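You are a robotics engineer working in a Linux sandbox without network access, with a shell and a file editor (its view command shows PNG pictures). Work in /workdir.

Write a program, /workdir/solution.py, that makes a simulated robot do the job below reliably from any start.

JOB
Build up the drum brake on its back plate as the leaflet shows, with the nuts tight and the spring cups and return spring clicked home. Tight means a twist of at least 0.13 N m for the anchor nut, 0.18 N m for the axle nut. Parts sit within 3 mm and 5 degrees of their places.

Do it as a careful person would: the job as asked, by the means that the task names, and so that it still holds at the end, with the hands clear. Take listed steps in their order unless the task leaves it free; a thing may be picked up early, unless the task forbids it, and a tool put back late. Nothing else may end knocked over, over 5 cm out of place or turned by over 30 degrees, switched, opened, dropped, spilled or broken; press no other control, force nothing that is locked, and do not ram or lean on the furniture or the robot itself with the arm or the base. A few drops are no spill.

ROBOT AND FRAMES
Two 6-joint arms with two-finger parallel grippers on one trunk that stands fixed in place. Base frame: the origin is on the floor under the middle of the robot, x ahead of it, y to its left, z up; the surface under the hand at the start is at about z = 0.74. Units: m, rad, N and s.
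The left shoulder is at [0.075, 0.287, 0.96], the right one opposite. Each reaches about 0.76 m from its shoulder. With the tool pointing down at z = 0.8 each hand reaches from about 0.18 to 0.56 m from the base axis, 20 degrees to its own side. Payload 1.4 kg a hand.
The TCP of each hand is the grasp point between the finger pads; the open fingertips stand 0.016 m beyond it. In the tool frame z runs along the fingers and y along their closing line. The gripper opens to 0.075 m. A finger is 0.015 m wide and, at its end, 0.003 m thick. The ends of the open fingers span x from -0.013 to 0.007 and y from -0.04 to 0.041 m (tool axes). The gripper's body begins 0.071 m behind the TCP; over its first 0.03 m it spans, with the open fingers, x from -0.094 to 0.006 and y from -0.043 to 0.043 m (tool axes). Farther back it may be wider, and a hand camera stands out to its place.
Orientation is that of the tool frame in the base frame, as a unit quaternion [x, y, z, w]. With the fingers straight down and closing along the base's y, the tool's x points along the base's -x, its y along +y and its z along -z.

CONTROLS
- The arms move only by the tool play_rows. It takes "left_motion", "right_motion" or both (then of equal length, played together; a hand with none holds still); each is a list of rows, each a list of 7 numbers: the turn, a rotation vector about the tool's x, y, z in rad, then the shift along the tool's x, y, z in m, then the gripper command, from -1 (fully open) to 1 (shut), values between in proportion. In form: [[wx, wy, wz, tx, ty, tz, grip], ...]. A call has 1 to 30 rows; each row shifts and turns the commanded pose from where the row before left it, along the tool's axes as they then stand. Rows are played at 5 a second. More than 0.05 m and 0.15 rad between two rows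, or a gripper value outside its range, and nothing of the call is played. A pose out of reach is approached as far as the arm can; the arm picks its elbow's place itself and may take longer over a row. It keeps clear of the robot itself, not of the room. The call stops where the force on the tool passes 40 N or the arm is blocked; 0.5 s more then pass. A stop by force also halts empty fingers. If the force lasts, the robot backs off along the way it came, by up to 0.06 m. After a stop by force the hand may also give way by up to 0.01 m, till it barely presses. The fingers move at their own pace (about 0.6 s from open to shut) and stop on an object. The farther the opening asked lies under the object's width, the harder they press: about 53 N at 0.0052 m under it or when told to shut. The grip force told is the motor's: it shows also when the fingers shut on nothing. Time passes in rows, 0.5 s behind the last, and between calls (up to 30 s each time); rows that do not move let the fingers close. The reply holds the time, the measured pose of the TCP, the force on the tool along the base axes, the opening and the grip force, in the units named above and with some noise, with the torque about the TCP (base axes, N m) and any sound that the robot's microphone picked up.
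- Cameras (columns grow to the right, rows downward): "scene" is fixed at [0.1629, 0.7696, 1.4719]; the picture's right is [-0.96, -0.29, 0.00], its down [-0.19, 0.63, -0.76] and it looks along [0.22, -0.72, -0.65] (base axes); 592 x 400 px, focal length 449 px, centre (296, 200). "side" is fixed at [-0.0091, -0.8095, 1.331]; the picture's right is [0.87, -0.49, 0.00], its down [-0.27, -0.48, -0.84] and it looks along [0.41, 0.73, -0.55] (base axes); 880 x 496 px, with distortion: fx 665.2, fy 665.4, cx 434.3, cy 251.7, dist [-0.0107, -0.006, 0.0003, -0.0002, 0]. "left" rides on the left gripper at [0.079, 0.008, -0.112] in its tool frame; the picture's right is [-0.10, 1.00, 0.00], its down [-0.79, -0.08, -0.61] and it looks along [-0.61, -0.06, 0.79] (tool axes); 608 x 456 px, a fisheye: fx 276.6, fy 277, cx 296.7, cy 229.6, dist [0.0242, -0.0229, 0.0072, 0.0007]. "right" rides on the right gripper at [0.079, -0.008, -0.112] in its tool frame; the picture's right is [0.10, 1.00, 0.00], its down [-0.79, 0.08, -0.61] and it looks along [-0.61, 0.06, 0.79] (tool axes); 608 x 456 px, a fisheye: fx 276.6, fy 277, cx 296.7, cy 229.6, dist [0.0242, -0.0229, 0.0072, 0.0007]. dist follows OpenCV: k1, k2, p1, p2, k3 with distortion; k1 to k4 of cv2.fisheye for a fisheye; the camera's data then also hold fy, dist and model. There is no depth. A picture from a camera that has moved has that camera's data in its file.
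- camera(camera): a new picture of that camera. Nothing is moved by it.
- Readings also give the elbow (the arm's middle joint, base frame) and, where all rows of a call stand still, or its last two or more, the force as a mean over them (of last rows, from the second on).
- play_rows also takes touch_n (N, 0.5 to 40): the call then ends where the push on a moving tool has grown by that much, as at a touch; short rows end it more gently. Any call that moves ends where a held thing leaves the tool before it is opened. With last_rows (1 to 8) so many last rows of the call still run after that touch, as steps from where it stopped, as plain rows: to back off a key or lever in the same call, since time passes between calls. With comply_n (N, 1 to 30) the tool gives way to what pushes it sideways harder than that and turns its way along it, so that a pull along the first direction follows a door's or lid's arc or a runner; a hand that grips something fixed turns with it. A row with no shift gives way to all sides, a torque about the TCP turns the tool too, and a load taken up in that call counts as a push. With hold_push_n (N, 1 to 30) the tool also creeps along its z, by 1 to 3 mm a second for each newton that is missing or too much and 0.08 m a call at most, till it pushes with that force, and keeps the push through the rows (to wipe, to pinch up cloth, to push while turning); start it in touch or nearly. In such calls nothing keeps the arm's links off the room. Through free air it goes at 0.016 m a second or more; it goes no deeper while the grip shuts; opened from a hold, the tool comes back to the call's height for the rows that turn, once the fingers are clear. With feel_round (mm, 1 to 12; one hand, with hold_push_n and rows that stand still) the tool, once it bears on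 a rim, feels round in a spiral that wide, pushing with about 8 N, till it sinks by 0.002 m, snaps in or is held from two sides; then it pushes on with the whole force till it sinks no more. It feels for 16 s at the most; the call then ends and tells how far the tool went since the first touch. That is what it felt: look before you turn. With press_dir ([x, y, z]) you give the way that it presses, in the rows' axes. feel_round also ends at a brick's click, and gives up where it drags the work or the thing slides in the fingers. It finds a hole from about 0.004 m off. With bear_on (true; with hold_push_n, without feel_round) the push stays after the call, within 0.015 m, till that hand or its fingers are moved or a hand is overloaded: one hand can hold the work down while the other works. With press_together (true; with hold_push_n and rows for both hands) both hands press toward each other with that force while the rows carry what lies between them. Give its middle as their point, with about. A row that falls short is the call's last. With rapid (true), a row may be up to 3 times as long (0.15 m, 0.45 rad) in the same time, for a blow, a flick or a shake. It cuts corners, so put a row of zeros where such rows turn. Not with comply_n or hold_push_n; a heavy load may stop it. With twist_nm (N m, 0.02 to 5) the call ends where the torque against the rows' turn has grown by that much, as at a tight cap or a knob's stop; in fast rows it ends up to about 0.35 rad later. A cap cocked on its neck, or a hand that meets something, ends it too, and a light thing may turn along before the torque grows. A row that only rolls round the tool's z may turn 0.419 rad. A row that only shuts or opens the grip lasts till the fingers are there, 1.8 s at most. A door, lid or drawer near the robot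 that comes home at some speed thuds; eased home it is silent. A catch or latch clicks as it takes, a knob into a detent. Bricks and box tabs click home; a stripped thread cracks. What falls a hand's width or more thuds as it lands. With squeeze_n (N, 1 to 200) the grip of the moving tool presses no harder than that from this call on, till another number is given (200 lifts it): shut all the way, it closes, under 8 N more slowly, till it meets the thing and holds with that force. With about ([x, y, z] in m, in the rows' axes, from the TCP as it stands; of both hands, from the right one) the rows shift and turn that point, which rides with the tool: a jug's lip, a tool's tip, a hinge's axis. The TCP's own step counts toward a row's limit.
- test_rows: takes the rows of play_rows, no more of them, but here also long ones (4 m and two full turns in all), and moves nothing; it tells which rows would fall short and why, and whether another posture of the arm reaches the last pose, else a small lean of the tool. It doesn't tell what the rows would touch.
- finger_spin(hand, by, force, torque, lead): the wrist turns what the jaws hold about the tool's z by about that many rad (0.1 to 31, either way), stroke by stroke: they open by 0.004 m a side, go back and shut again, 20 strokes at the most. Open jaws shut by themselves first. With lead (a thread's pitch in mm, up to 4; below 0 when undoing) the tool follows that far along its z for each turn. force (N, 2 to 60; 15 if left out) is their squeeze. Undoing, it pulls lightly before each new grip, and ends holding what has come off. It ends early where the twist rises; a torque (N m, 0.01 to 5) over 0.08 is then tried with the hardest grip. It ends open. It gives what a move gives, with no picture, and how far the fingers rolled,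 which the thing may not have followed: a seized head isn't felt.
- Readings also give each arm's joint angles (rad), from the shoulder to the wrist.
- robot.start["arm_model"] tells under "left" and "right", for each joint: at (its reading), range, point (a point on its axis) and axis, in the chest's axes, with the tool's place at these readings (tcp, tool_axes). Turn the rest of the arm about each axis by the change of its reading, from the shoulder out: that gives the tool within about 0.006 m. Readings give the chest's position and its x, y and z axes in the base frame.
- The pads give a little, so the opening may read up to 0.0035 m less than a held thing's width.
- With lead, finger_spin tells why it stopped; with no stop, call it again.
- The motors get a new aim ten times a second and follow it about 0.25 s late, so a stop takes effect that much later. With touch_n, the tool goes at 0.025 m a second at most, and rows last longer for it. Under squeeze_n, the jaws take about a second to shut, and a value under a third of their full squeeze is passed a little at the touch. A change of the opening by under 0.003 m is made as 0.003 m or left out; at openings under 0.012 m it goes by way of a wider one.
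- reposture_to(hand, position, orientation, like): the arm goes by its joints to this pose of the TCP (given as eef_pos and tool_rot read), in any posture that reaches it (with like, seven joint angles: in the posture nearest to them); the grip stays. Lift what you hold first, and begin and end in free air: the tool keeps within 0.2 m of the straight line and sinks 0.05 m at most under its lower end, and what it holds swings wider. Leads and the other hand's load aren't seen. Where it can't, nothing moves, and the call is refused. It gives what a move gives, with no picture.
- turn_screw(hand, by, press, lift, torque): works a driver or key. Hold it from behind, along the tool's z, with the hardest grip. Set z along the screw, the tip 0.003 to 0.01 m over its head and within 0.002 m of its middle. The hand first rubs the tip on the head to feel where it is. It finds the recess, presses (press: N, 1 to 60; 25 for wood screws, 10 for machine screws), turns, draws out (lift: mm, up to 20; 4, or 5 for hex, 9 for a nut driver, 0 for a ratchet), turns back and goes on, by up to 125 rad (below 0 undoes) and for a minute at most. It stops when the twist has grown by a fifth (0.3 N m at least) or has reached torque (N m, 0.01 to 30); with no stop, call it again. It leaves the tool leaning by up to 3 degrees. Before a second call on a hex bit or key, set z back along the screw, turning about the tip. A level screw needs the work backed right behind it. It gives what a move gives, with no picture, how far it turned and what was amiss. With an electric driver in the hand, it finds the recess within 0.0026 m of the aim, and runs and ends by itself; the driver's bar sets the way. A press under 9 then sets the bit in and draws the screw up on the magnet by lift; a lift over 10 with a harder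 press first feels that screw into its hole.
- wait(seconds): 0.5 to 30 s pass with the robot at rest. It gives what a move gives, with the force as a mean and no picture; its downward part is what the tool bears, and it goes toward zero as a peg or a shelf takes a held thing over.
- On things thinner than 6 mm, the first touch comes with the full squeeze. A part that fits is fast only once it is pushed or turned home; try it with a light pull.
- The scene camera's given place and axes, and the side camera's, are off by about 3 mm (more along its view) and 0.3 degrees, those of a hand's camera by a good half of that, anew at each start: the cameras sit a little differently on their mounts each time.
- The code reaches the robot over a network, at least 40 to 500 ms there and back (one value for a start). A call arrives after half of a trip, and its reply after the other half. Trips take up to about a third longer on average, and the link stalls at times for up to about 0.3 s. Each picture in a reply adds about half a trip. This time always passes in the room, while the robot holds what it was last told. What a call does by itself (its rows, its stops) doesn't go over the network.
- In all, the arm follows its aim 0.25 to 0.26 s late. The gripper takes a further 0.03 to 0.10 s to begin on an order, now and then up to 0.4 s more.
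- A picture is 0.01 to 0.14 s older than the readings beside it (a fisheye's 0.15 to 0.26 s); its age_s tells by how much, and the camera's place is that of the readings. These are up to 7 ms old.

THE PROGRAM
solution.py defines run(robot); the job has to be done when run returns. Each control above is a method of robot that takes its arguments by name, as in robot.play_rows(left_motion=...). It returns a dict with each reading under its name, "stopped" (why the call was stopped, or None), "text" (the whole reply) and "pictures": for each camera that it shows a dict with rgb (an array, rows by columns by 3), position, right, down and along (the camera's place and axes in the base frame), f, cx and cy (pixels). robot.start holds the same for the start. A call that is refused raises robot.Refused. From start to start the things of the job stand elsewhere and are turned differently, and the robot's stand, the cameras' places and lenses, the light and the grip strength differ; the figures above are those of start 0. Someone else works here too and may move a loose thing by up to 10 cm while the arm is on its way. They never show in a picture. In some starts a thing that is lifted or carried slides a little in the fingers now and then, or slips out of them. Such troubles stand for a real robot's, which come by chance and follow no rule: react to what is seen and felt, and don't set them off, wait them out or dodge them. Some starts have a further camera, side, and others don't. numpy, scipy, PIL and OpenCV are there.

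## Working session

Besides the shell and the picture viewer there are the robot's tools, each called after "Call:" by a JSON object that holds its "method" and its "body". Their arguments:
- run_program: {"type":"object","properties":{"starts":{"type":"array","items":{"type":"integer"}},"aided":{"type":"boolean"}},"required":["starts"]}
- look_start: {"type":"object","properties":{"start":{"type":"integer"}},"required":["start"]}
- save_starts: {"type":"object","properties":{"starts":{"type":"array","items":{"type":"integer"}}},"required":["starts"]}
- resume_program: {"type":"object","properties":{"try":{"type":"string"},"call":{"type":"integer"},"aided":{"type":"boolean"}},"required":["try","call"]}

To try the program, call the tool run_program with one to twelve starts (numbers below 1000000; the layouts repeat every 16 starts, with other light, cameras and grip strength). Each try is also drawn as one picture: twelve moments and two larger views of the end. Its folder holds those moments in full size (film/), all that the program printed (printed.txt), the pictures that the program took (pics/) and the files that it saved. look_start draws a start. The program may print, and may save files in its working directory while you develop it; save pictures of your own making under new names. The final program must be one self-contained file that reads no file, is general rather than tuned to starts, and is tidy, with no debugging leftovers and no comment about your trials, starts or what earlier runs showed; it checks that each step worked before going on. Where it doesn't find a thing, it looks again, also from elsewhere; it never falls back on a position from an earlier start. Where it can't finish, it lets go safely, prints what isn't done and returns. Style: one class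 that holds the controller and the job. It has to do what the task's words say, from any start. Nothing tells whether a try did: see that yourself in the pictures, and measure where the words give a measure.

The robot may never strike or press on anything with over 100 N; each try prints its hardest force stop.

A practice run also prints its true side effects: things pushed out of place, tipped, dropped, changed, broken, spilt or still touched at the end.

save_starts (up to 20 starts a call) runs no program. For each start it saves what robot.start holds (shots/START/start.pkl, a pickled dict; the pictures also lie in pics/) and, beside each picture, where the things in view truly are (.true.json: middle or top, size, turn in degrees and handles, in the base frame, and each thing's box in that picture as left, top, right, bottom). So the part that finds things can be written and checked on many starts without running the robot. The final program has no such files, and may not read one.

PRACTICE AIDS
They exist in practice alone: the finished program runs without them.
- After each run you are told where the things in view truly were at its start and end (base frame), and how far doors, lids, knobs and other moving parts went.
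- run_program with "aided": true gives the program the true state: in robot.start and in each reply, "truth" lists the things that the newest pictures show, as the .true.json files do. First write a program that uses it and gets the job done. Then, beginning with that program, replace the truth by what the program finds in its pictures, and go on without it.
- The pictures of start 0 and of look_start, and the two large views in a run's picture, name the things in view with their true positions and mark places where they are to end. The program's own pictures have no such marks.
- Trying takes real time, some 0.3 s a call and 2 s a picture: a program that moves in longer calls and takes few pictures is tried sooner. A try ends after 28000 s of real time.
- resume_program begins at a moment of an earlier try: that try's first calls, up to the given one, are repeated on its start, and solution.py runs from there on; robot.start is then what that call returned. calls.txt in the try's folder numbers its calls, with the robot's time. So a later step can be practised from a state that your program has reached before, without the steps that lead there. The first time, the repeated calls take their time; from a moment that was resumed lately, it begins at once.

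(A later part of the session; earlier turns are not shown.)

View /workdir/tmp/m.png

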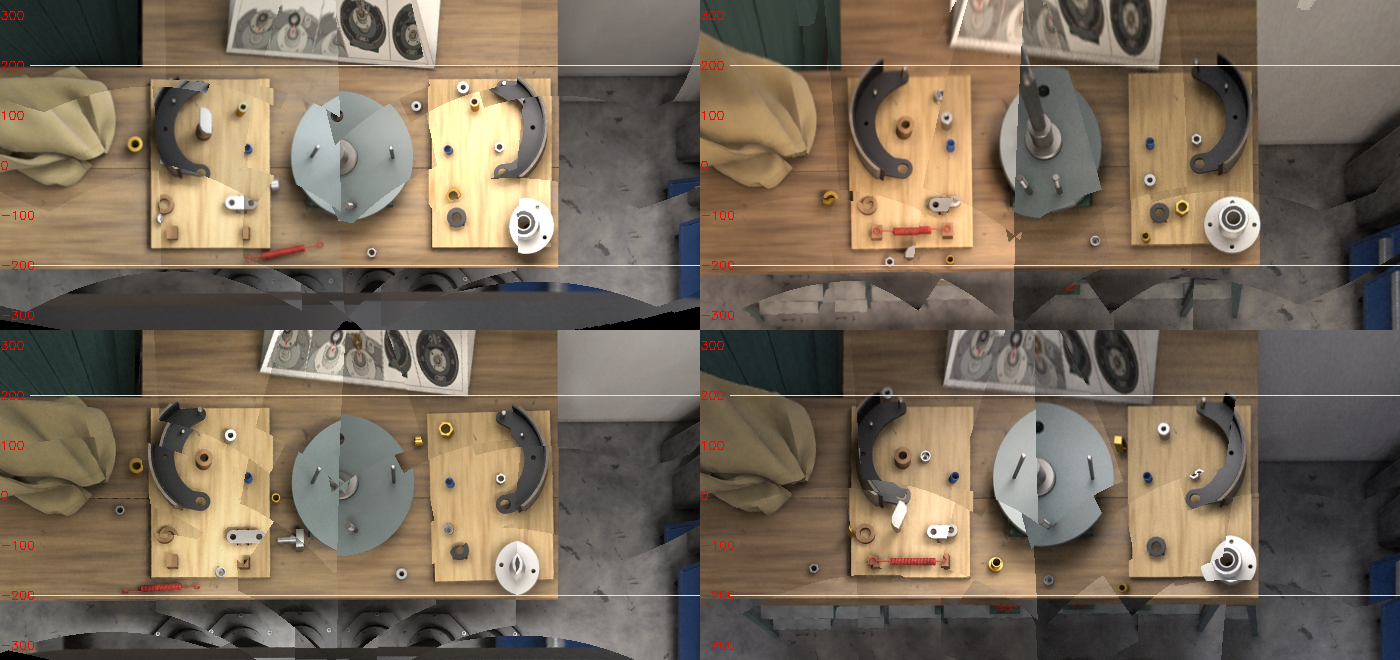

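```bash
cd /workdir; wc -l src/*; cat src/00_head* src/05_class* src/10_geom*
```

```text
    16 src/00_head.py
   137 src/05_class.py
   170 src/10_geom.py
    61 src/15_shapes.py
   156 src/20_vision.py
   135 src/25_stain.py
   217 src/30_arm.py
   124 src/40_calib.py
   194 src/50_move.py
   307 src/60_find.py
   166 src/65_stock.py
   209 src/70_plan.py
   289 src/80_handle.py
   125 src/85_fasten.py
   152 src/90_job.py
     4 src/99_run.py
  2462 total
"""Builds up the drum brake on its back plate with two soft arms and their hand cameras."""
import re
from itertools import chain, islice, product
from types import SimpleNamespace as Record

import cv2
import numpy as np
from scipy.spatial.transform import Rotation

MM = 0.001
DEG = np.pi / 180
HANDS = ("left", "right")
SIDE = {"left": -1, "right": 1}
UP = np.array([0.0, 0.0, 1.0])
DOWN = np.diag([-1.0, 1.0, -1.0])

# The arm: joint limits, the dead band that friction gives each joint, and the signs of the dither that beats it.
JOINT_LOW = np.array([-2.583, -1.535, 0.46, -1.535, 0.035, -2.059])
JOINT_HIGH = np.array([3.019, 2.059, 3.054, 1.535, 3.106, 2.059])
JOINT_MIDDLE = np.array([0.3, 0.7, 1.5, 1.0, 1.57, 0.0])
JOINT_HOME = np.array([0.0, 0.38, 1.58, 1.18, 1.35, 0.0])
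PLAY = np.array([0.45, 1.5, 0.9, 0.8, 0.8, 0.8]) * DEG
DITHER = np.array([0.55, 1.7, -1.25, 0.85, 0.85, 0.9]) * DEG
STIFFNESS = np.array([80.0, 80.0, 80.0, 10.0, 10.0, 10.0])
SHOULDER = {name: np.array([0.06, -0.3 * SIDE[name], 0.96]) for name in HANDS}
# An arm's errors, their usual values and spreads: joint offsets, sag per rad and backlash; the arm's shift and tilt.
ERROR_UNITS = np.r_[np.full(18, DEG), MM, MM, MM, DEG, DEG]
ARM_MEAN = ERROR_UNITS * np.r_[np.zeros(6), 0, 0.3, -0.15, -0.4, -0.35, 0, -0.19, -0.11, -0.04, -0.06, -0.14, -0.11, -1, 0, 2, 0, -1]
ARM_SPREAD = ERROR_UNITS * np.r_[0.7, 0.8, 0.9, 5, 2.5, 4, 0.2, 0.5, 0.5, 0.4, 0.4, 0.2, np.full(6, 0.08), 2, 2, 2, 0.3, 0.6]
TRUNK = ((0.07, 0.12, 2.0), (0.168, 0.45, 0.862))
WRIST_TO_TCP = np.array([0.044, 0.0, 0.1663])
FULL_OPENING = 0.075
CAMERA_MOUNT = {"left": (0.079, 0.008, -0.1118, -0.4964, -0.5470, 1.6018),
                "right": (0.079, -0.008, -0.1118, -0.5345, -0.4838, 1.4152)}

# A finger in the tool frame, in mm: along z, the span in x and the thickness; and its two outlines as the camera sees them.
FINGER = np.array([[16, -6, 5.5, 3], [10, -10, 6.5, 3.5], [0, -17, 7, 5], [-10, -24, 8, 6.5], [-30, -38, 9, 13],
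                   [-45, -52, 10, 20], [-62, -90, 11, 28]])
FINGER_LINES = (((-0.5, -0.3, 16.4), (-7.5, 0, 13.9), (-13.5, -0.5, 4.9), (-33.5, -0.4, -25.1)),
                ((3.5, 4.7, 14.9), (6.5, 5, -0.1), (7.5, 5.6, -10.1), (8, 8.5, -20.1), (8.5, 12.2, -30.1), (9.5, 17.2, -45.1)))

# Hand stances: x, y toward the hand's own side, z, heading toward that side and tilt (degrees).
PARKED = (0.3, 0.4, 0.98, 15, 5)
SURVEY = ((0.3, 0.44, 0.95, 10, 3), (0.3, 0.26, 0.95, -10, 3), (0.3, 0.07, 0.95, -25, 5), (0.43, 0.07, 0.95, -25, 18),
          (0.45, 0.25, 0.95, -20, 14), (0.45, 0.43, 0.95, 15, 16), (0.57, 0.41, 0.95, 5, 33), (0.57, 0.25, 0.95, -10, 32),
          (0.54, 0.08, 0.95, -20, 35))

# The patches of the table that a hand looks over again: x from the plate, and y toward the hand's own side.
PATCHES = ((-0.13, 0.43), (0, 0.43), (0.13, 0.43), (0.13, 0.29), (0, 0.29), (-0.13, 0.29), (-0.13, 0.15), (0, 0.15), (0.13, 0.15),
           (0.05, 0.02), (-0.13, 0.02))

TABLE_GUESS = 0.74
PLATE_HEIGHT = 0.05
BOARD_HEIGHT = 0.012
WORK_AREA = (0.17, 0.85, -0.65, 0.65)
MAP_CELL = 0.002
BLOB_FLOOR = 0.15

# Places on the plate, the left shoe and the left board, in mm.
SIDES = (1, -1)
ANCHOR_PIN = (-80, 24)
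STEADY_PIN = (0, 88)
ROLLER_PIN = (81.9, 22.3)
SPRING_POST = (45.5, 71.8)
CAM_HOLE = (82, 0)
CAMSHAFT_HOLDER = (60.2, 15.3)
SPRING_BLOCKS = (-138.4, 0, 16)
COIL_RADIUS = 6.35
COIL_END = 42
RING_RISE = 4.2
RING_WIRE = 1.25
RAG_HEAP = ((0, 110), (25, 102), (50, 85), (75, 60))

# Each kind of part: how many, its colour, its order of symmetry about z (0: round), whether either end may be up,
# and the tilts (degrees, about its y) at which it lies still.
KINDS = {name: Record(count=count, colour=colour, order=order, reversible=reversible, rests=rests)
         for name, count, colour, order, reversible, rests in (
             ("anchor bush", 2, "brass", 0, True, (0, 90)),
             ("cam bush", 1, "brass", 0, False, (0, 180, 74, 86)),
             ("left shoe", 1, "grey", 1, False, (0,)),
             ("right shoe", 1, "grey", 1, False, (0,)),
             ("camshaft", 1, "grey", 2, False, (0, 180, 86)),
             ("roller", 2, "grey", 0, True, (0, 90)),
             ("link", 1, "grey", 2, True, (0,)),
             ("anchor nut", 2, "grey", 6, True, (0, 90)),
             ("steady spring", 2, "blue", 0, True, (0, 90)),
             ("cup", 2, "grey", 0, False, (0, 180, 90)),
             ("return spring", 1, "red", 2, False, (0, 75, 180)),
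             ("hub", 1, "grey", 0, False, (0,)),
             ("washer", 1, "grey", 0, True, (0,)),
             ("axle nut", 1, "brass", 6, True, (0, 90)))}
CLIPS = ("cup", "return spring")
LARGE = ("left shoe", "right shoe", "hub", "return spring", "link", "camshaft")

# Where each kind can be pinched, in mm: the point, a direction, the width, and whether the fingers close along
# that direction or anywhere across it.
X, Y, Z = np.eye(3)
ALONG, ACROSS = True, False
FLATS = [(np.cos(angle), np.sin(angle), 0) for angle in np.arange(0, 180, 60) * DEG]
WALL = [np.array([np.cos(angle), np.sin(angle), 0]) for angle in np.array([84, 90, 96]) * DEG]
PINCHES = {
    "anchor bush": [((0, 0, 10.5), Z, 17, ACROSS), ((0, 0, 9.5), Z, 19, ALONG)],
    "cam bush": [((0, 0, 18), Z, 28, ACROSS), ((0, 0, 5), Z, 18.4, ACROSS), ((0, 0, 10.5), Z, 21, ALONG)],
    "left shoe": [(110.75 * way + 27 * Z, way, 7.5, ALONG) for way in WALL],
    "right shoe": [(-110.75 * way + 27 * Z, way, 7.5, ALONG) for way in WALL],
    "camshaft": [((0, 0, 46), X, 18.6, ALONG), ((0, 0, 44), (0.09, 0.996, 0), 40.8, ALONG), ((0, 0, 15), Z, 13, ACROSS)],
    "roller": [((0, 0, 9), Z, 20.7, ACROSS), ((0, 0, 7), Z, 14, ALONG)],
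    "link": [((0, y, z), X, 24, ALONG) for y, z in ((0, 5.5), (22, 3), (-22, 3))],
    "anchor nut": [((0, 0, 6), way, 16.8, ALONG) for way in FLATS] + [((0, 0, 4.9), Y, 19.4, ALONG), ((0, 0, 4.9), Z, 9.8, ALONG)],
    "steady spring": [((0, 0, 8), Z, 15.6, ACROSS)],
    "cup": [((0, 0, 5), Z, 18.8, ACROSS), ((0, 0, 4.6), Z, 9.2, ALONG)],
    "return spring": [((0, y, 0), Y, 12.8, ACROSS) for y in (0, 16, -16, 30, -30)],
    "hub": [((0, 0, 41), Z, 46.6, ACROSS)],
    "washer": [((0, 0, 3), Z, 36, ACROSS)],
    "axle nut": [((0, 0, 7.5), way, 24, ALONG) for way in FLATS] + [((0, 0, 6.5), Y, 27.7, ALONG), ((0, 0, 6.5), Z, 13, ALONG)]}
PAD = np.array([0, 0, 10.5 * MM])
TILTS = np.r_[np.arange(-40, 45, 5), np.arange(45, 61, 2.5)] * DEG
# Where room is short, a pinch may be moved ahead and up by so many mm.
NUDGES = ((0, 0), (0, 2), (3, 0), (-3, 0), (0, 4), (3, 3), (-3, 3), (0, 6), (0, 8), (0, 12))
# The tries to get a part onto its pin: the steps by which the aim is moved ahead and aside, and whether the part leans.
TRIES = ((0, 0, True), (0, 0, True), (0, 0, False), (1, 0, True), (-1, 0, True), (0, 0, True), (0, 1, False), (0, -1, False))

# The nuts are run down in a light grip, which slips before the plate would turn, and are then tried with a set torque.
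THREAD_PITCH = 1.5 * MM
SPANNER_PLAY = 14 * MM
SPANNER_SQUEEZE = 15
PROOF_TORQUE = {"anchor nut": 0.33, "axle nut": 0.4}

EDGE_FLOOR = 2.5
GRAIN_FLOOR = 5.0
EDGE_NOISE = 0.7
# A colour's stain: the two channels whose ratio tells it from wood, where the stain begins, how soon it is full,
# and within how many mm of a part it counts as that part's.
STAINS = {"grey": (2, 0, 0.05, 0.33, 5), "blue": (2, 0, 0.3, 0.5, 5), "brass": (1, 2, 0.1, 0.35, 5), "red": (0, 1, 0.12, 0.3, 20)}
# How much a grey face stains, by the upward part of the ray that it mirrors.
SHEEN = ((-1, 0.25), (0.15, 1))


class BrakeBuilder:
    """Controller and job: sees the parts, plans the grips and builds up the brake."""

    def __init__(self, robot):
        self.robot = robot
        self.hands = [self.make_hand(name) for name in HANDS]
        self.snapped = False
        self.take_reply(robot.start)
        self.shapes = self.make_shapes()
        self.plate = Record(kind="plate", shape=self.shapes["plate"], pose=self.frame((0.5, 0, TABLE_GUESS + PLATE_HEIGHT)))
        self.plate_guess = self.plate.pose[:3, 3].copy()
        self.surroundings = self.body("surroundings", self.plate.pose)
        self.site, self.spent, self.done = None, [], 0
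        self.boards, self.loose, self.mounted, self.sightings = [], [], [], []

    # ------------------------------------------------------------------ frames and shapes

    @staticmethod
    def frame(position=(0, 0, 0), turn=(0, 0, 0)):
        """A 4 x 4 pose from a position and a rotation vector or matrix."""
        pose = np.eye(4)
        turn = np.array(turn, float)
        pose[:3, :3] = turn if turn.ndim == 2 else cv2.Rodrigues(turn)[0]
        pose[:3, 3] = position
        return pose

    @staticmethod
    def inverse(pose):
        back = np.eye(4)
        back[:3, :3] = pose[:3, :3].T
        back[:3, 3] = -pose[:3, 3] @ pose[:3, :3]
        return back

    @staticmethod
    def carry(pose, points):
        return np.asarray(points) @ pose[:3, :3].T + pose[:3, 3]

    @staticmethod
    def twist(pose):
        """Shift and rotation vector of a pose, as six numbers."""
        return np.r_[pose[:3, 3], Rotation.from_matrix(pose[:3, :3]).as_rotvec()]

    @staticmethod
    def arc(radius, start=0.0, end=360.0, at=(0, 0)):
        """Points of an arc; lengths in mm, angles in degrees."""
        count = int(np.clip(abs(end - start) * DEG * radius / 1.2, abs(end - start) / 15, abs(end - start) / 1.5))
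        angles = np.linspace(start, end, count + 1, endpoint=abs(end - start) < 360) * DEG
        return np.c_[np.cos(angles), np.sin(angles)] * radius + at

    @staticmethod
    def prism(outline, low, high, *holes):
        """An upright prism (given in mm) with its outlines and a table of signed distances."""
        size = np.ptp(outline, axis=0).max() * MM
        loops = []
        for loop in (outline, *holes):
            loop = np.array(loop, float) * MM
            ahead = np.roll(loop, -1, axis=0)
            pieces = np.ceil(np.linalg.norm(ahead - loop, axis=1) / max(1.5 * MM, size / 70)).astype(int)
            loop = np.vstack([np.linspace(a, b, n, endpoint=False) for a, b, n in zip(loop, ahead, pieces)])
            area = cv2.contourArea(loop.astype(np.float32), True)
            loops.append(loop if (area > 0) == (not loops) else loop[::-1])
        cell = max(0.15 * MM, size / 450)
        margin = min(size, 20 * MM)
        corner = loops[0].min(0) - margin
        columns, rows = ((loops[0].max(0) + margin - corner) / cell).astype(int) + 1
        inside = np.zeros((rows, columns), np.uint8)
        cv2.fillPoly(inside, [np.round((loop - corner) / cell * 16).astype(np.int32) for loop in loops], 1, shift=4)
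        table = (cv2.distanceTransform(1 - inside, cv2.DIST_L2, 5)
                 - np.maximum(cv2.distanceTransform(inside, cv2.DIST_L2, 5) - 1, 0)) * cell
        middle = (loops[0].min(0) + loops[0].max(0)) / 2
        return Record(loops=loops, low=low * MM, high=high * MM, cell=cell, corner=corner, table=table.astype(np.float16),
                      middle=middle, radius=np.linalg.norm(loops[0] - middle, axis=1).max())

    def tube(self, outer, low, high, bore=0.0, at=(0, 0)):
        return self.prism(self.arc(outer / 2, at=at), low, high, *([self.arc(bore / 2, at=at)] if bore else []))

    @staticmethod
    def shape(*prisms):
        """A rigid shape of prisms, with all their outline segments in flat arrays."""
        starts, ends, spans, follows = [], [], [], []
        for prism in prisms:
            for loop in prism.loops:
                follows.append(np.roll(np.arange(len(loop)), -1) + sum(map(len, starts)))
                starts.append(loop)
                ends.append(np.roll(loop, -1, axis=0))
                spans.append(np.tile([prism.low, prism.high], (len(loop), 1)))
        starts, ends, spans = np.vstack(starts), np.vstack(ends), np.vstack(spans)
        along = (ends - starts) / np.linalg.norm(ends - starts, axis=1, keepdims=True)
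        balls = np.vstack([np.c_[ends, spans[:, level], np.zeros(len(ends))] for level in (0, 1)])
        low, high = balls[:, :3].min(0), balls[:, :3].max(0)
        return Record(prisms=prisms, middles=(starts + ends) / 2, ends=ends, along=along, spans=spans, balls=balls,
                      follows=np.concatenate(follows), low=low, high=high, centre=(low + high) / 2)

    @staticmethod
    def rods(*lines):
        """A shape of round rods, each given in mm as its radius and the points that it runs through."""
        balls, directions = [], []
        for radius, line in lines:
            for a, b in zip(np.array(line[:-1]) * MM, np.array(line[1:]) * MM):
                length = np.linalg.norm(b - a)
                count = int(np.ceil(length / (1.5 * MM)))
                balls.append(np.c_[a + np.outer((np.arange(count) + 0.5) / count, b - a), np.full(count, radius * MM)])
                directions.append(np.tile((b - a) / length, (count, 1)))
        balls = np.vstack(balls)
        low, high = (balls[:, :3] - balls[:, 3:]).min(0), (balls[:, :3] + balls[:, 3:]).max(0)
        return Record(prisms=(), balls=balls, directions=np.vstack(directions), low=low, high=high, centre=(low + high) / 2)

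    @staticmethod
    def outline_distance(prism, points):
        """Signed distance of points from a prism's outline, seen along its axis."""
        cells = (points[..., :2] - prism.corner) / prism.cell
        kept = np.clip(cells, 0, np.array(prism.table.shape[::-1]) - 1)
        index = (kept + 0.5).astype(int)
        near = prism.table[index[..., 1], index[..., 0]].astype(float)
        beyond = np.hypot(*np.moveaxis(cells - kept, -1, 0)) * prism.cell
        far = np.hypot(*np.moveaxis(points[..., :2] - prism.middle, -1, 0)) - prism.radius
        return np.where(beyond > 0, np.maximum(np.hypot(near, beyond), far), near)

    def distance(self, bodies, points, limit=0.03):
        """Signed distance of each point from the nearest of the bodies, up to a limit."""
        flat = points.reshape(-1, 3)
        nearest = np.full(len(flat), limit)
        for body in bodies:
            local = self.carry(self.inverse(body.pose), flat)
            close = np.flatnonzero(np.all((local > body.shape.low - limit) & (local < body.shape.high + limit), axis=1))
            if len(close):
                local = local[close]
                for ball in () if body.shape.prisms else body.shape.balls[::2]:
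                    nearest[close] = np.minimum(nearest[close], np.linalg.norm(local - ball[:3], axis=1) - ball[3])
                for prism in body.shape.prisms:
                    across = self.outline_distance(prism, local)
                    along = np.maximum(prism.low - local[:, 2], local[:, 2] - prism.high)
                    gap = np.hypot(np.maximum(across, 0), np.maximum(along, 0)) + np.minimum(np.maximum(across, along), 0)
                    nearest[close] = np.minimum(nearest[close], gap)
        return nearest.reshape(points.shape[:-1])

    def hidden(self, bodies, points, eye):
        """Which points the bodies hide from the eye."""
        covered = np.zeros(len(points), bool)
        steps = np.array([0.04, 0.2, 0.35, 0.5, 0.65, 0.8, 0.96])
        for body in bodies:
            back = self.inverse(body.pose)
            local = self.carry(back, points)
            ray = self.carry(back, eye) - local + 1e-9
            flat = (ray[:, :2] ** 2).sum(1)
            for prism in body.shape.prisms:
                offset = prism.middle - local[:, :2]
                mid = (offset * ray[:, :2]).sum(1) / flat
                half = np.sqrt(np.maximum(mid ** 2 - ((offset ** 2).sum(1) - prism.radius ** 2) / flat, 0))
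                levels = (np.array([[prism.low + 0.1 * MM], [prism.high - 0.1 * MM]]) - local[:, 2]) / ray[:, 2]
                enter = np.maximum(np.maximum(levels.min(0), mid - half), 0)
                leave = np.minimum(np.minimum(levels.max(0), mid + half), 1)
                hit = np.flatnonzero((leave > enter) & ~covered)
                if len(hit):
                    share = enter[hit, None] + (leave - enter)[hit, None] * steps
                    samples = local[hit, None] + ray[hit, None] * share[..., None]
                    covered[hit] = self.outline_distance(prism, samples).min(1) < -0.1 * MM - prism.cell
        return covered

    def contour(self, body, eye):
        """A body's edges and silhouettes that face the eye: points, directions and ways to the nearer twin edge."""
        shape, turn = body.shape, body.pose[:3, :3].T
        local = self.carry(self.inverse(body.pose), eye)
        if not shape.prisms:
            aside = np.cross(shape.directions, local - shape.balls[:, :3])
            aside *= shape.balls[:, 3:] / np.linalg.norm(aside, axis=1, keepdims=True)
            points = np.vstack([shape.balls[:, :3] + aside, shape.balls[:, :3] - aside])
            return self.carry(body.pose, points), np.tile(shape.directions @ turn, (2, 1)), np.zeros_like(points)
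        sight = local[:2] - shape.middles
        facing = sight[:, 0] * shape.along[:, 1] > sight[:, 1] * shape.along[:, 0]
        points, directions, twins = [], [], []
        for level, exposed in ((0, local[2] < shape.spans[:, 0]), (1, local[2] > shape.spans[:, 1])):
            seen = np.flatnonzero(facing | exposed)
            twins.append(np.outer((shape.spans[seen, 1 - level] - shape.spans[seen, level]) * ~exposed[seen], UP))
            points.append(np.c_[shape.middles[seen], shape.spans[seen, level]])
            directions.append(np.c_[shape.along[seen], np.zeros(len(seen))])
        for index in np.flatnonzero(facing != facing[shape.follows]):
            low, high = shape.spans[index]
            count = max(1, int((high - low) / (1.5 * MM)))
            heights = low + (np.arange(count) + 0.5) * (high - low) / count
            points.append(np.c_[np.tile(shape.ends[index], (count, 1)), heights])
            directions.append(np.tile(UP, (count, 1)))
            twins.append(np.zeros((count, 3)))
        return self.carry(body.pose, np.vstack(points)), np.vstack(directions) @ turn, np.vstack(twins) @ turn
```

```bash
cd /workdir; cat src/15_shapes* src/20_vision* src/25_stain*
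```

```text
    @staticmethod
    def box(x0, x1, y0, y1):
        return np.array([(x0, y0), (x1, y0), (x1, y1), (x0, y1)], float)

    def nut_shape(self, flats, height, bore):
        corners = np.arange(30, 360, 60) * DEG
        return self.shape(self.prism(np.c_[np.cos(corners), np.sin(corners)] * flats / 3 ** 0.5, 0, height, self.arc(bore / 2)))

    def shoe_shape(self, side):
        """A shoe about the plate's middle: web, rim, lining, roller pin and spring post."""
        arc, prism, mirror = self.arc, self.prism, np.array([1, side])
        eye, hole, nose, post = np.array([ANCHOR_PIN, STEADY_PIN, ROLLER_PIN, SPRING_POST])
        web = np.vstack([arc(72, 33, 148), arc(16.6, -10, -180, eye), arc(107, 148, 32), arc(11, 0, -132, nose)])
        rim = np.vstack([arc(110, 32, 148), arc(107, 148, 32)])
        lining = np.vstack([arc(114.5, 37.6, 142.4), arc(110, 142.4, 37.6)])
        return self.shape(prism(web * mirror, 15, 19, arc(9.25, at=eye) * mirror, arc(4.3, at=hole) * mirror),
                          prism(rim * mirror, 0, 34), prism(lining * mirror, 0, 34),
                          self.tube(7.8, 19, 31.5, at=nose * mirror), self.tube(4.6, 19, 28.5, at=post * mirror))

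    def return_spring_shape(self):
        """The coil along y, and the wires and rings that run on from its top."""
        reach, ring = SPRING_POST[1], np.c_[self.arc(5.4, 0, 359), np.full(len(self.arc(5.4, 0, 359)), RING_RISE)]
        wires = [[(0, COIL_END * side, RING_RISE), (0, (reach - 5.4) * side, RING_RISE)] for side in SIDES]
        rings = [ring + [0, reach * side, 0] for side in SIDES]
        return self.rods((COIL_RADIUS, [(0, -COIL_END, 0), (0, COIL_END, 0)]), *[(RING_WIRE, line) for line in wires + rings])

    def make_shapes(self):
        """The things of the job, in mm, each as it stands when mounted."""
        tube, prism, shape, arc, box = self.tube, self.prism, self.shape, self.arc, self.box
        anchors, steadies = ([np.multiply(pin, (1, side)) for side in SIDES] for pin in (ANCHOR_PIN, STEADY_PIN))
        head = np.array([(9.3, -21), (9.3, 7.9), (5.7, 16), (-1, 20.4)])
        slab = prism(box(-165, 165, -120, 120), -12, 0)
        return {
            "plate": shape(prism(arc(122), -4, 0, arc(10, at=CAM_HOLE)), tube(60, 0, 4.2), tube(33.3, 4.2, 26),
                           tube(20, 26, 74), tube(16, 74, 96), *[tube(10, 0, 20, at=pin) for pin in anchors],
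                           *[tube(9.5, 20, 36, at=pin) for pin in anchors], *[tube(6, 0, 40, at=pin) for pin in steadies]),
            "stand": shape(prism(box(-95, 95, -95, 95), -50, -4)),
            "surroundings": shape(*[prism(box(168 + 0.57 * z, 420, -226, 230), z - 50, z - 20) for z in range(0, 280, 30)],
                                  *[prism(arc(radius, at=(62, 580)), z - 50, z - 25) for z, radius in RAG_HEAP]),
            "patch": shape(prism(box(-90, 90, -90, 90), -38, -37)),
            "left board": shape(slab, tube(30.7, 0, 16, 15.3, CAMSHAFT_HOLDER), tube(36, 0, 7, 21, (-83.2, 88.5)),
                                *[prism(box(-150.4, -126.4, y - 10, y + 10), 0, 16) for y in (-72.5, 72.5)],
                                *[prism(box(-97, -66, y - 3, y + 3), 0, 8) for y in (-55, -75)]),
            "right board": shape(slab, *[prism(box(-125, -94, y - 2, y + 2), 0, 8) for y in (52, 76)]),
            "anchor bush": shape(tube(17, 0, 19, 11.4)),
            "cam bush": shape(tube(18.4, 0, 12.7, 14.7), tube(28, 12.7, 21, 14.7)),
            "left shoe": self.shoe_shape(1),
            "right shoe": self.shoe_shape(-1),
            "camshaft": shape(tube(13, 0, 24.4), tube(17.2, 24.4, 36), prism(np.vstack([head, -head]), 36, 50)),
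            "roller": shape(tube(20.7, 0, 14, 9.7)),
            "link": shape(prism(np.vstack([arc(12, 0, 180, (0, 24)), arc(12, 180, 360, (0, -24))]), 0, 5,
                                arc(5.8, at=(0, 24)), arc(5.8, at=(0, -24)))),
            "anchor nut": self.nut_shape(16.8, 9.8, 11.2),
            "steady spring": shape(tube(15.6, 0, 13.6, 12)),
            "cup": shape(tube(18.8, 0, 9.2, 14.8), tube(17.5, -0.3, 3.2, 7)),
            "return spring": self.return_spring_shape(),
            "hub": shape(tube(46.6, 0, 20), tube(96, 20, 29), tube(46.6, 29, 52, 38), tube(38, 29, 52, 25.2), tube(25.2, 0, 52, 21.6)),
            "washer": shape(tube(36, 0, 4.2, 18.1)),
            "axle nut": self.nut_shape(24, 13, 17.2),
        }

    # ------------------------------------------------------------------ pictures

    @staticmethod
    def lens_project(lens, points):
        """Pixels of points that are given in a camera's frame."""
        x, y, z = np.moveaxis(points, -1, 0)
        k = lens.dist
        if lens.fisheye:
            r = np.hypot(x, y) + 1e-12
            angle = np.arctan2(r, z)
            s = np.minimum(angle * angle, 2.5)
            gain = angle * (1 + s * (k[0] + s * (k[1] + s * (k[2] + s * k[3])))) / r
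            u, v = x * gain, y * gain
        else:
            a, b = x / np.maximum(z, 1e-3), y / np.maximum(z, 1e-3)
            s = np.minimum(a * a + b * b, 1.0)
            gain = 1 + s * (k[0] + s * (k[1] + s * k[4]))
            u = a * gain + 2 * k[2] * a * b + k[3] * (s + 2 * a * a)
            v = b * gain + k[2] * (s + 2 * b * b) + 2 * k[3] * a * b
        return np.stack([lens.fx * u + lens.cx, lens.fy * v + lens.cy], -1)

    def project(self, view, points):
        return self.lens_project(view.lens, self.carry(self.inverse(view.pose), points))

    @staticmethod
    def sight_lines(view, pixels):
        """The directions in which a hand's camera sees pixels."""
        lens, k = view.lens, view.lens.dist
        flat = (pixels - [lens.cx, lens.cy]) / [lens.fx, lens.fy]
        angle = bent = np.linalg.norm(flat, axis=-1, keepdims=True) + 1e-9
        for _ in range(3):
            angle = bent / np.polyval([k[3], k[2], k[1], k[0], 1], angle ** 2)
        return np.concatenate([flat / bent * np.sin(angle), np.cos(angle)], -1) @ view.pose[:3, :3].T

    def make_view(self, picture):
        """A picture with its lens, its given pose and its fields of edge strength and direction."""
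        lens = Record(fx=picture["f"], fy=picture.get("fy", picture["f"]), cx=picture["cx"], cy=picture["cy"],
                      dist=np.r_[picture.get("dist", []), np.zeros(5)], fisheye=picture.get("model") == "fisheye")
        left, _, right = np.linalg.svd(np.array([picture["right"], picture["down"], picture["along"]], float).T)
        rgb = np.ascontiguousarray(picture["rgb"][..., :3], np.uint8)
        free = np.zeros(rgb.shape[:2], np.uint8)
        free[3:-3, 3:-3] = 1
        if lens.fisheye:
            rows, columns = np.indices(free.shape)
            free[np.hypot((columns - lens.cx) / lens.fx, (rows - lens.cy) / lens.fy) > 1.06] = 0
        return Record(rgb=rgb, lens=lens, pose=self.frame(picture["position"], left @ right), free=free, fields=None)

    @staticmethod
    def edge_fields(view):
        """Per pixel: colour structure tensor and slope of the light; edge direction (angle doubled) times clarity."""
        if view.fields is None:
            rgb = view.rgb.astype(np.float32)
            light, tone = (cv2.GaussianBlur(image, (0, 0), 0.6) for image in ((rgb / 255) ** 2.2, np.sqrt(rgb + 12) * 20))
            slope = np.sqrt((cv2.Scharr(light, -1, 1, 0) ** 2 + cv2.Scharr(light, -1, 0, 1) ** 2).sum(2))
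            gx, gy = cv2.Scharr(tone, -1, 1, 0) / 32, cv2.Scharr(tone, -1, 0, 1) / 32
            xx, yy, xy = (gx * gx).mean(2), (gy * gy).mean(2), (gx * gy).mean(2)
            tensor = np.dstack([xx + yy, xx - yy, 2 * xy, slope])
            crest = (slope / (cv2.dilate(slope, np.ones((3, 3))) + 1e-6)) ** 2
            crest *= np.clip(5 * (1 - cv2.GaussianBlur(slope, (0, 0), 2.5) / (slope + 1e-6)), 0, 1)
            clarity = crest * view.free / (tensor[..., 0] + GRAIN_FLOOR ** 2)
            view.fields = Record(tensor=tensor, direction=tensor[..., 1:3] * clarity[..., None])
        return view.fields

    @staticmethod
    def sample(image, pixels, mode=cv2.INTER_LINEAR):
        flat = pixels.reshape(-1, 2).astype(np.float32)
        padded = np.zeros((len(flat) // 512 + 1, 512, 2), np.float32)
        padded.reshape(-1, 2)[:len(flat)] = flat
        values = cv2.remap(image, padded, None, mode).reshape(-1, *image.shape[2:])
        return values[:len(flat)].reshape(pixels.shape[:-1] + image.shape[2:])

    def visible_edges(self, view, bodies, others=()):
        """The edge points of the bodies that the view should show, with their pixels and normals."""
        eye = view.pose[:3, 3]
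        contours = [self.contour(body, eye) for body in bodies]
        points, directions, twins = (np.concatenate(column) for column in zip(*contours))
        pixels = self.project(view, points)
        keep = np.flatnonzero(self.sample(view.free, pixels, cv2.INTER_NEAREST))
        keep = keep[~self.hidden([*bodies, *others], points[keep], eye)]
        along = self.project(view, points[keep] + directions[keep] * 0.1 * MM) - pixels[keep]
        length = np.linalg.norm(along, axis=1) + 1e-9
        normals = np.c_[along[:, 1], -along[:, 0]] / length[:, None]
        apart = np.abs(((self.project(view, points[keep] + twins[keep]) - pixels[keep]) * normals).sum(1))
        distinct = np.where(twins[keep].any(1), np.clip((apart - 2) / 4, 0, 0.7), 1)
        return Record(points=points[keep], pixels=pixels[keep], normals=normals, weights=np.minimum(length * 6, 1) * distinct)

    def edge_support(self, view, edges, shifts=((0, 0),), blur=0.0):
        """How well the picture bears out each edge point (-1 to 1), for each shift in pixels."""
        field = self.edge_fields(view).direction
        if blur:
            field = cv2.GaussianBlur(field, (0, 0), blur)
        values = self.sample(field, edges.pixels + np.asarray(shifts, float)[:, None])
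        nx, ny = edges.normals.T
        return values[..., 0] * (nx * nx - ny * ny) + values[..., 1] * 2 * nx * ny

    def edge_offsets(self, view, edges, reach):
        """For each edge point the way along its normal to the likeliest edge in the picture, and its worth."""
        steps = np.arange(-np.ceil(2 * reach + 1), np.ceil(2 * reach + 1) + 0.1, 0.5)
        pixels = edges.pixels[:, None] + edges.normals[:, None] * steps[:, None]
        tensor = self.sample(self.edge_fields(view).tensor, pixels, cv2.INTER_CUBIC)
        nx, ny = edges.normals.T[..., None]
        aligned = tensor[..., 1] * (nx * nx - ny * ny) + tensor[..., 2] * 2 * nx * ny
        before, here, after = tensor[:, :-2, 3], tensor[:, 1:-1, 3], tensor[:, 2:, 3]
        worth = (np.maximum(aligned, 0) / (np.abs(tensor[..., 0]) + EDGE_FLOOR ** 2))[:, 1:-1] ** 2
        worth *= (here >= before) & (here > after) & (self.sample(view.free, pixels[:, 1:-1], cv2.INTER_NEAREST) > 0)
        best = np.argmax(worth * np.abs(tensor[:, 1:-1, 0]) ** 0.15 * np.exp(-0.5 * (steps[1:-1] / reach) ** 2), axis=1)
        pick = np.arange(len(best)), best
        bend = np.minimum(before[pick] - 2 * here[pick] + after[pick], -1e-9)
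        fine = np.clip(0.25 * (before[pick] - after[pick]) / bend, -0.25, 0.25)
        return steps[1:-1][best] + fine, worth[pick] * edges.weights

    def edge_slopes(self, view, edges, pivot):
        """How each edge point moves along its normal as the bodies shift and turn in the pivot's axes."""
        gradient = np.stack([((self.project(view, edges.points + axis * 1e-5) - edges.pixels) * edges.normals).sum(1)
                             for axis in pivot[:3, :3].T], 1) / 1e-5
        return np.c_[gradient, np.cross(self.carry(self.inverse(pivot), edges.points), gradient)]

    def fit(self, bodies, views, pivot, spread, reaches=(3, 2, 1.2, 0.8), others=(), start=np.zeros(6)):
        """The rigid move of the bodies, about the pivot and within its spread, that best fits the views.

        Its score is the mean support of the edges, averaged with that in the direction where it is poorest."""
        prior = np.diag(1 / np.maximum(spread, 1e-6) ** 2)
        state, back = np.array(start, float), self.inverse(pivot)
        for reach in (*reaches, None):
            moved_pivot = pivot @ self.frame(state[:3], state[3:])
            move = moved_pivot @ back
            moved = [Record(shape=body.shape, pose=move @ body.pose) for body in bodies]
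            edges = [self.visible_edges(view, moved, others) for view in views]
            axes = self.frame(moved_pivot[:3, 3], pivot[:3, :3])
            slopes = np.vstack([self.edge_slopes(*pair, axes) for pair in zip(views, edges)])
            if reach is None:
                break
            offsets, worth = np.hstack([self.edge_offsets(*pair, reach) for pair in zip(views, edges)])
            step = np.zeros(6)
            for scale in (reach, reach * 0.6, reach * 0.45):
                weights = worth / (1 + ((offsets - slopes @ step) / scale) ** 2) ** 2 / EDGE_NOISE ** 2
                information = slopes.T @ (slopes * weights[:, None])
                step = np.linalg.solve(information + prior, slopes.T @ (weights * offsets) - prior @ state)
            state = state + step
        support = np.concatenate([self.edge_support(*pair)[0] for pair in zip(views, edges)])
        weights = np.concatenate([edge.weights for edge in edges])
        bearings = np.arctan2(slopes[:, 1], slopes[:, 0]) - np.arange(0, np.pi, np.pi / 6)[:, None]
        facing = weights * np.cos(bearings) ** 4
        score = (support @ weights / (weights.sum() + 8) + (facing @ support / (facing.sum(1) + 3)).min()) / 2
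        return Record(move=move, state=state, information=information, amount=weights.sum(), score=score)

    def best_shifts(self, view, edges, span, count=1):
        """The shifts in pixels, within a span, at which the edges match the picture best."""
        step = max(1.0, span / 14)
        line = np.arange(-span, span + 0.1, step)
        shifts = np.stack(np.meshgrid(line, line), -1)
        scores = (self.edge_support(view, edges, shifts.reshape(-1, 2), 0.7 * step) @ edges.weights).reshape(len(line), -1)
        peaks = np.argwhere(scores >= cv2.dilate(scores, np.ones((3, 3))))
        peaks = sorted(map(tuple, peaks), key=lambda peak: -scores[peak])[:count]
        return [(scores[peak], shifts[peak]) for peak in peaks]


    # ------------------------------------------------------------------ colour stains

    def close_up(self, view, spot, colour, reach, others):
        """A straightened piece of a view round a spot: how far each cell is stained with a colour, and which cells are free.

        No cell is free that other things cover; for grey, none that has anything but wood behind it."""
        eye, cell = view.pose[:3, 3], max(0.6 * MM, reach / 110)
        half, ahead = int(reach / cell), (spot - eye) / np.linalg.norm(spot - eye)
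        right = np.cross(view.pose[:3, 1], ahead) / np.linalg.norm(np.cross(view.pose[:3, 1], ahead))
        pose, focus = self.frame(eye, np.c_[right, np.cross(ahead, right), ahead]), np.linalg.norm(spot - eye) / cell
        rays = np.stack(np.meshgrid(*[np.arange(-half, half + 1.0)] * 2, focus), -1)[:, :, 0] @ pose[:3, :3].T
        pixels, few = self.project(view, eye + rays), rays[::4, ::4]
        ends = eye + few * ((self.table_height() - eye[2]) / np.minimum(few[..., 2:], -0.05 * focus) if colour == "grey" else 0.9 * cell)
        covered = self.hidden([body for body in others if "board" not in body.kind], ends.reshape(-1, 3), eye).reshape(ends.shape[:2])
        covered = (covered | (ends[..., 0] < WORK_AREA[0]) & (colour == "grey")).astype(np.uint8)
        free = self.sample(view.free, pixels, cv2.INTER_NEAREST) & 1 - cv2.resize(cv2.dilate(covered, np.ones((2, 2))), rays.shape[:2])
        more, less, floor, full, halo = STAINS[colour]
        logs = np.log(cv2.GaussianBlur(self.sample(view.rgb, pixels).astype(np.float32), (0, 0), 0.8) + 5)
        tint = logs[..., more] - logs[..., less]
        wood = np.percentile(tint[free > 0], 30 if colour == "grey" else 70) if free.any() else 0
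        return Record(pose=pose, focus=focus, half=half, cell=cell, colour=colour, halo=halo * MM / cell, free=free.astype(np.float32),
                      stain=np.clip((tint - wood - floor) / full, 0, 1).astype(np.float32) * free)

    def paint(self, close_up, body):
        """How a body would stain a close-up; a grey face stains it the less, the more it mirrors the wood."""
        image, local = np.zeros(np.multiply(close_up.free.shape, 2), np.uint8), self.inverse(close_up.pose) @ body.pose
        eye, sky = self.inverse(local)[:3, 3], body.pose[2, :3]

        def fill(faces, shades):
            points = self.carry(local, faces)
            cells = points[..., :2] / np.maximum(points[..., 2:], 0.02) * close_up.focus + close_up.half
            for corners, shade in zip(np.round(cells * 32 + 8).astype(np.int32), np.broadcast_to(shades, len(faces))):
                cv2.fillConvexPoly(image, corners, 255 * (float(shade) if close_up.colour == "grey" else 1), shift=4)

        def sheen(normals):
            sight = eye / np.linalg.norm(eye)
            return np.interp(2 * (normals @ sight) * (normals @ sky) - sight @ sky, *SHEEN)

        for prism in sorted(body.shape.prisms, key=lambda prism: -abs(2 * eye[2] - prism.low - prism.high)):
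            levels = sorted((prism.low, prism.high), key=lambda level: abs(level - eye[2]))
            near, far = ([np.c_[loop, np.full(len(loop), level)] for loop in prism.loops] for level in levels)
            sides = np.stack([near[0], np.roll(near[0], -1, 0), np.roll(far[0], -1, 0), far[0]], 1)
            normals = (sides[:, 1] - sides[:, 0])[:, [1, 0, 2]] * [1, -1, 0]
            normals /= np.linalg.norm(normals, axis=1, keepdims=True)
            facing = ((eye - near[0]) * normals).sum(1) > 0
            fill(sides[facing], sheen(normals[facing]))
            if not prism.low < eye[2] < prism.high:
                fill(near[:1], sheen(UP * np.sign(eye[2] - prism.low)))
                for hole in near[1:]:
                    fill([hole], 0.8 if prism.high - prism.low > 6 * MM else 0.2)
        if not body.shape.prisms:
            balls, along = body.shape.balls[:, :3], body.shape.directions * 0.75 * MM
            aside = np.cross(along, eye - balls)
            aside *= body.shape.balls[:, 3:] / np.linalg.norm(aside, axis=1, keepdims=True)
            fill(balls[:, None] + np.stack([aside + along, aside - along, -aside - along, along - aside], 1), 1)
            fill(np.array([np.insert(self.arc(COIL_RADIUS), 1, COIL_END * side, axis=1) for side in SIDES]) * MM, 1)
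        return cv2.resize(image, close_up.free.shape, interpolation=cv2.INTER_AREA).astype(np.float32) / 255

    @staticmethod
    def halo(close_up, painted):
        """The cells in and near a painted body."""
        return (cv2.distanceTransform((painted < 0.1).astype(np.uint8), cv2.DIST_L2, 3) < close_up.halo).astype(np.float32)

    def agreement(self, close_up, body):
        """How well a body fills the stain round it (0 to 1), and what share of it is free to be seen."""
        painted = self.paint(close_up, body)
        shown, stain = painted * close_up.free, close_up.stain * self.halo(close_up, painted)
        return 2 * (shown * stain).sum() / ((shown ** 2 + stain ** 2).sum() + 1), shown.sum() / (painted.sum() + 1)

    def close_up_of(self, view, body, margin, others):
        reach = np.linalg.norm(body.shape.high - body.shape.low) / 2 + margin + 6 * MM
        return self.close_up(view, self.middle(body), KINDS[body.kind].colour, reach, others)

    def stain_score(self, close_up, body):
        """What a part's score gains or loses by the stain of its colour."""
        match, shown = self.agreement(close_up, body)
        body.match, body.shown = match, shown  #dev
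        return 0.0 if "shoe" in body.kind else max(match - 0.75, -0.25) * np.clip(2.5 * shown - 0.75, 0, 1)

    def slide(self, close_up, body, span):
        """Moves a body over its level, within a span, to where it fills a stain best; gives how well."""
        painted, cells = self.paint(close_up, body), int(span / close_up.cell)
        halo = self.halo(close_up, painted)
        x, y, width, height = cv2.boundingRect(halo.astype(np.uint8))
        if not width:
            return 0.0
        stain, free = (np.pad(image, cells)[y:y + height + 2 * cells, x:x + width + 2 * cells] for image in (close_up.stain, close_up.free))
        shared, seen, shown = (cv2.matchTemplate(image, kernel[y:y + height, x:x + width], cv2.TM_CCORR)
                               for image, kernel in ((stain, painted), (stain ** 2, halo), (0.8 * free + 0.2, painted ** 2)))
        _, match, _, where = cv2.minMaxLoc(2 * shared / (seen + shown + 1))
        middle = self.middle(body)
        moved = middle + close_up.pose[:3, :2] @ np.subtract(where, cells) * close_up.cell
        body.pose = self.frame(self.along_sight(close_up, moved, middle[2]) - middle) @ body.pose
        return match

    def align(self, close_up, body, spread, pivot=None, blurs=(4, 2.5, 1.5, 1.5)):
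        """Moves a body about a pivot, within its spreads of shift and turn, until it fills a stain; gives how well."""
        pivot = self.frame(self.middle(body)) if pivot is None else pivot
        local, state, loose = self.inverse(pivot) @ body.pose, np.zeros(6), np.flatnonzero(spread)
        points = self.carry(local, body.shape.balls[:, :3])
        steps = 1.5 * close_up.cell / np.r_[1, 1, 1, [np.linalg.norm(np.cross(axis, points), axis=1).max() for axis in np.eye(3)]]
        prior = np.diag(np.asarray(spread, float)[loose] ** -2)
        for blur in blurs:
            trials = state + np.vstack([np.zeros(6), np.diag(steps)[loose]])
            paints = [self.paint(close_up, Record(shape=body.shape, pose=pivot @ self.frame(at[:3], at[3:]) @ local)) for at in trials]
            near = self.halo(close_up, paints[0]) * close_up.free
            misses = np.array([cv2.GaussianBlur((painted - close_up.stain) * near, (0, 0), blur)[near > 0] for painted in paints]) / blur
            slopes = (misses[1:] - misses[0]) / steps[loose, None]
            state[loose] -= np.linalg.solve(slopes @ slopes.T + prior, slopes @ misses[0] + prior @ state[loose])
        body.pose = pivot @ self.frame(state[:3], state[3:]) @ local
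        return self.agreement(close_up, body)[0]

    def home_in(self, body, view, span, rise, tilt, others):
        """A loose part fitted to a view within a span, led by its stain or, where that fails, by its edges alone."""
        close_up, fits = self.close_up_of(view, body, span, others), []
        yaw = 0.15 if KINDS[body.kind].order or abs(body.pose[2, 2]) < 0.99 else 0
        for by_stain in (True, False)["shoe" in body.kind:]:
            fit = self.body(body.kind, body.pose.copy())
            if by_stain and self.slide(close_up, fit, span) < 0.4:
                continue
            if by_stain and body.kind == "return spring":
                fit.score = self.align(close_up, fit, (rise, rise, rise, 0.1, tilt, 0.1), fit.pose, (4, 3, 2, 1.5, 1.2)) - 0.45
                return fit
            if by_stain:
                self.align(close_up, fit, (3 * MM, 3 * MM, 0, tilt, tilt, yaw), blurs=(3, 2, 1.5))
            else:
                self.snap(fit, view, span)
            self.refine(fit, [view], 2 * MM, rise, tilt, yaw, (1.5, 1.2, 0.8) if by_stain else (3, 2, 1.2, 0.8), others)
            fit.edge = fit.score  #dev
            fit.score += self.stain_score(close_up, fit)
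            fits.append(fit)
            if fit.score > 0.25:
                break
        return max(fits, key=lambda fit: fit.score)
```

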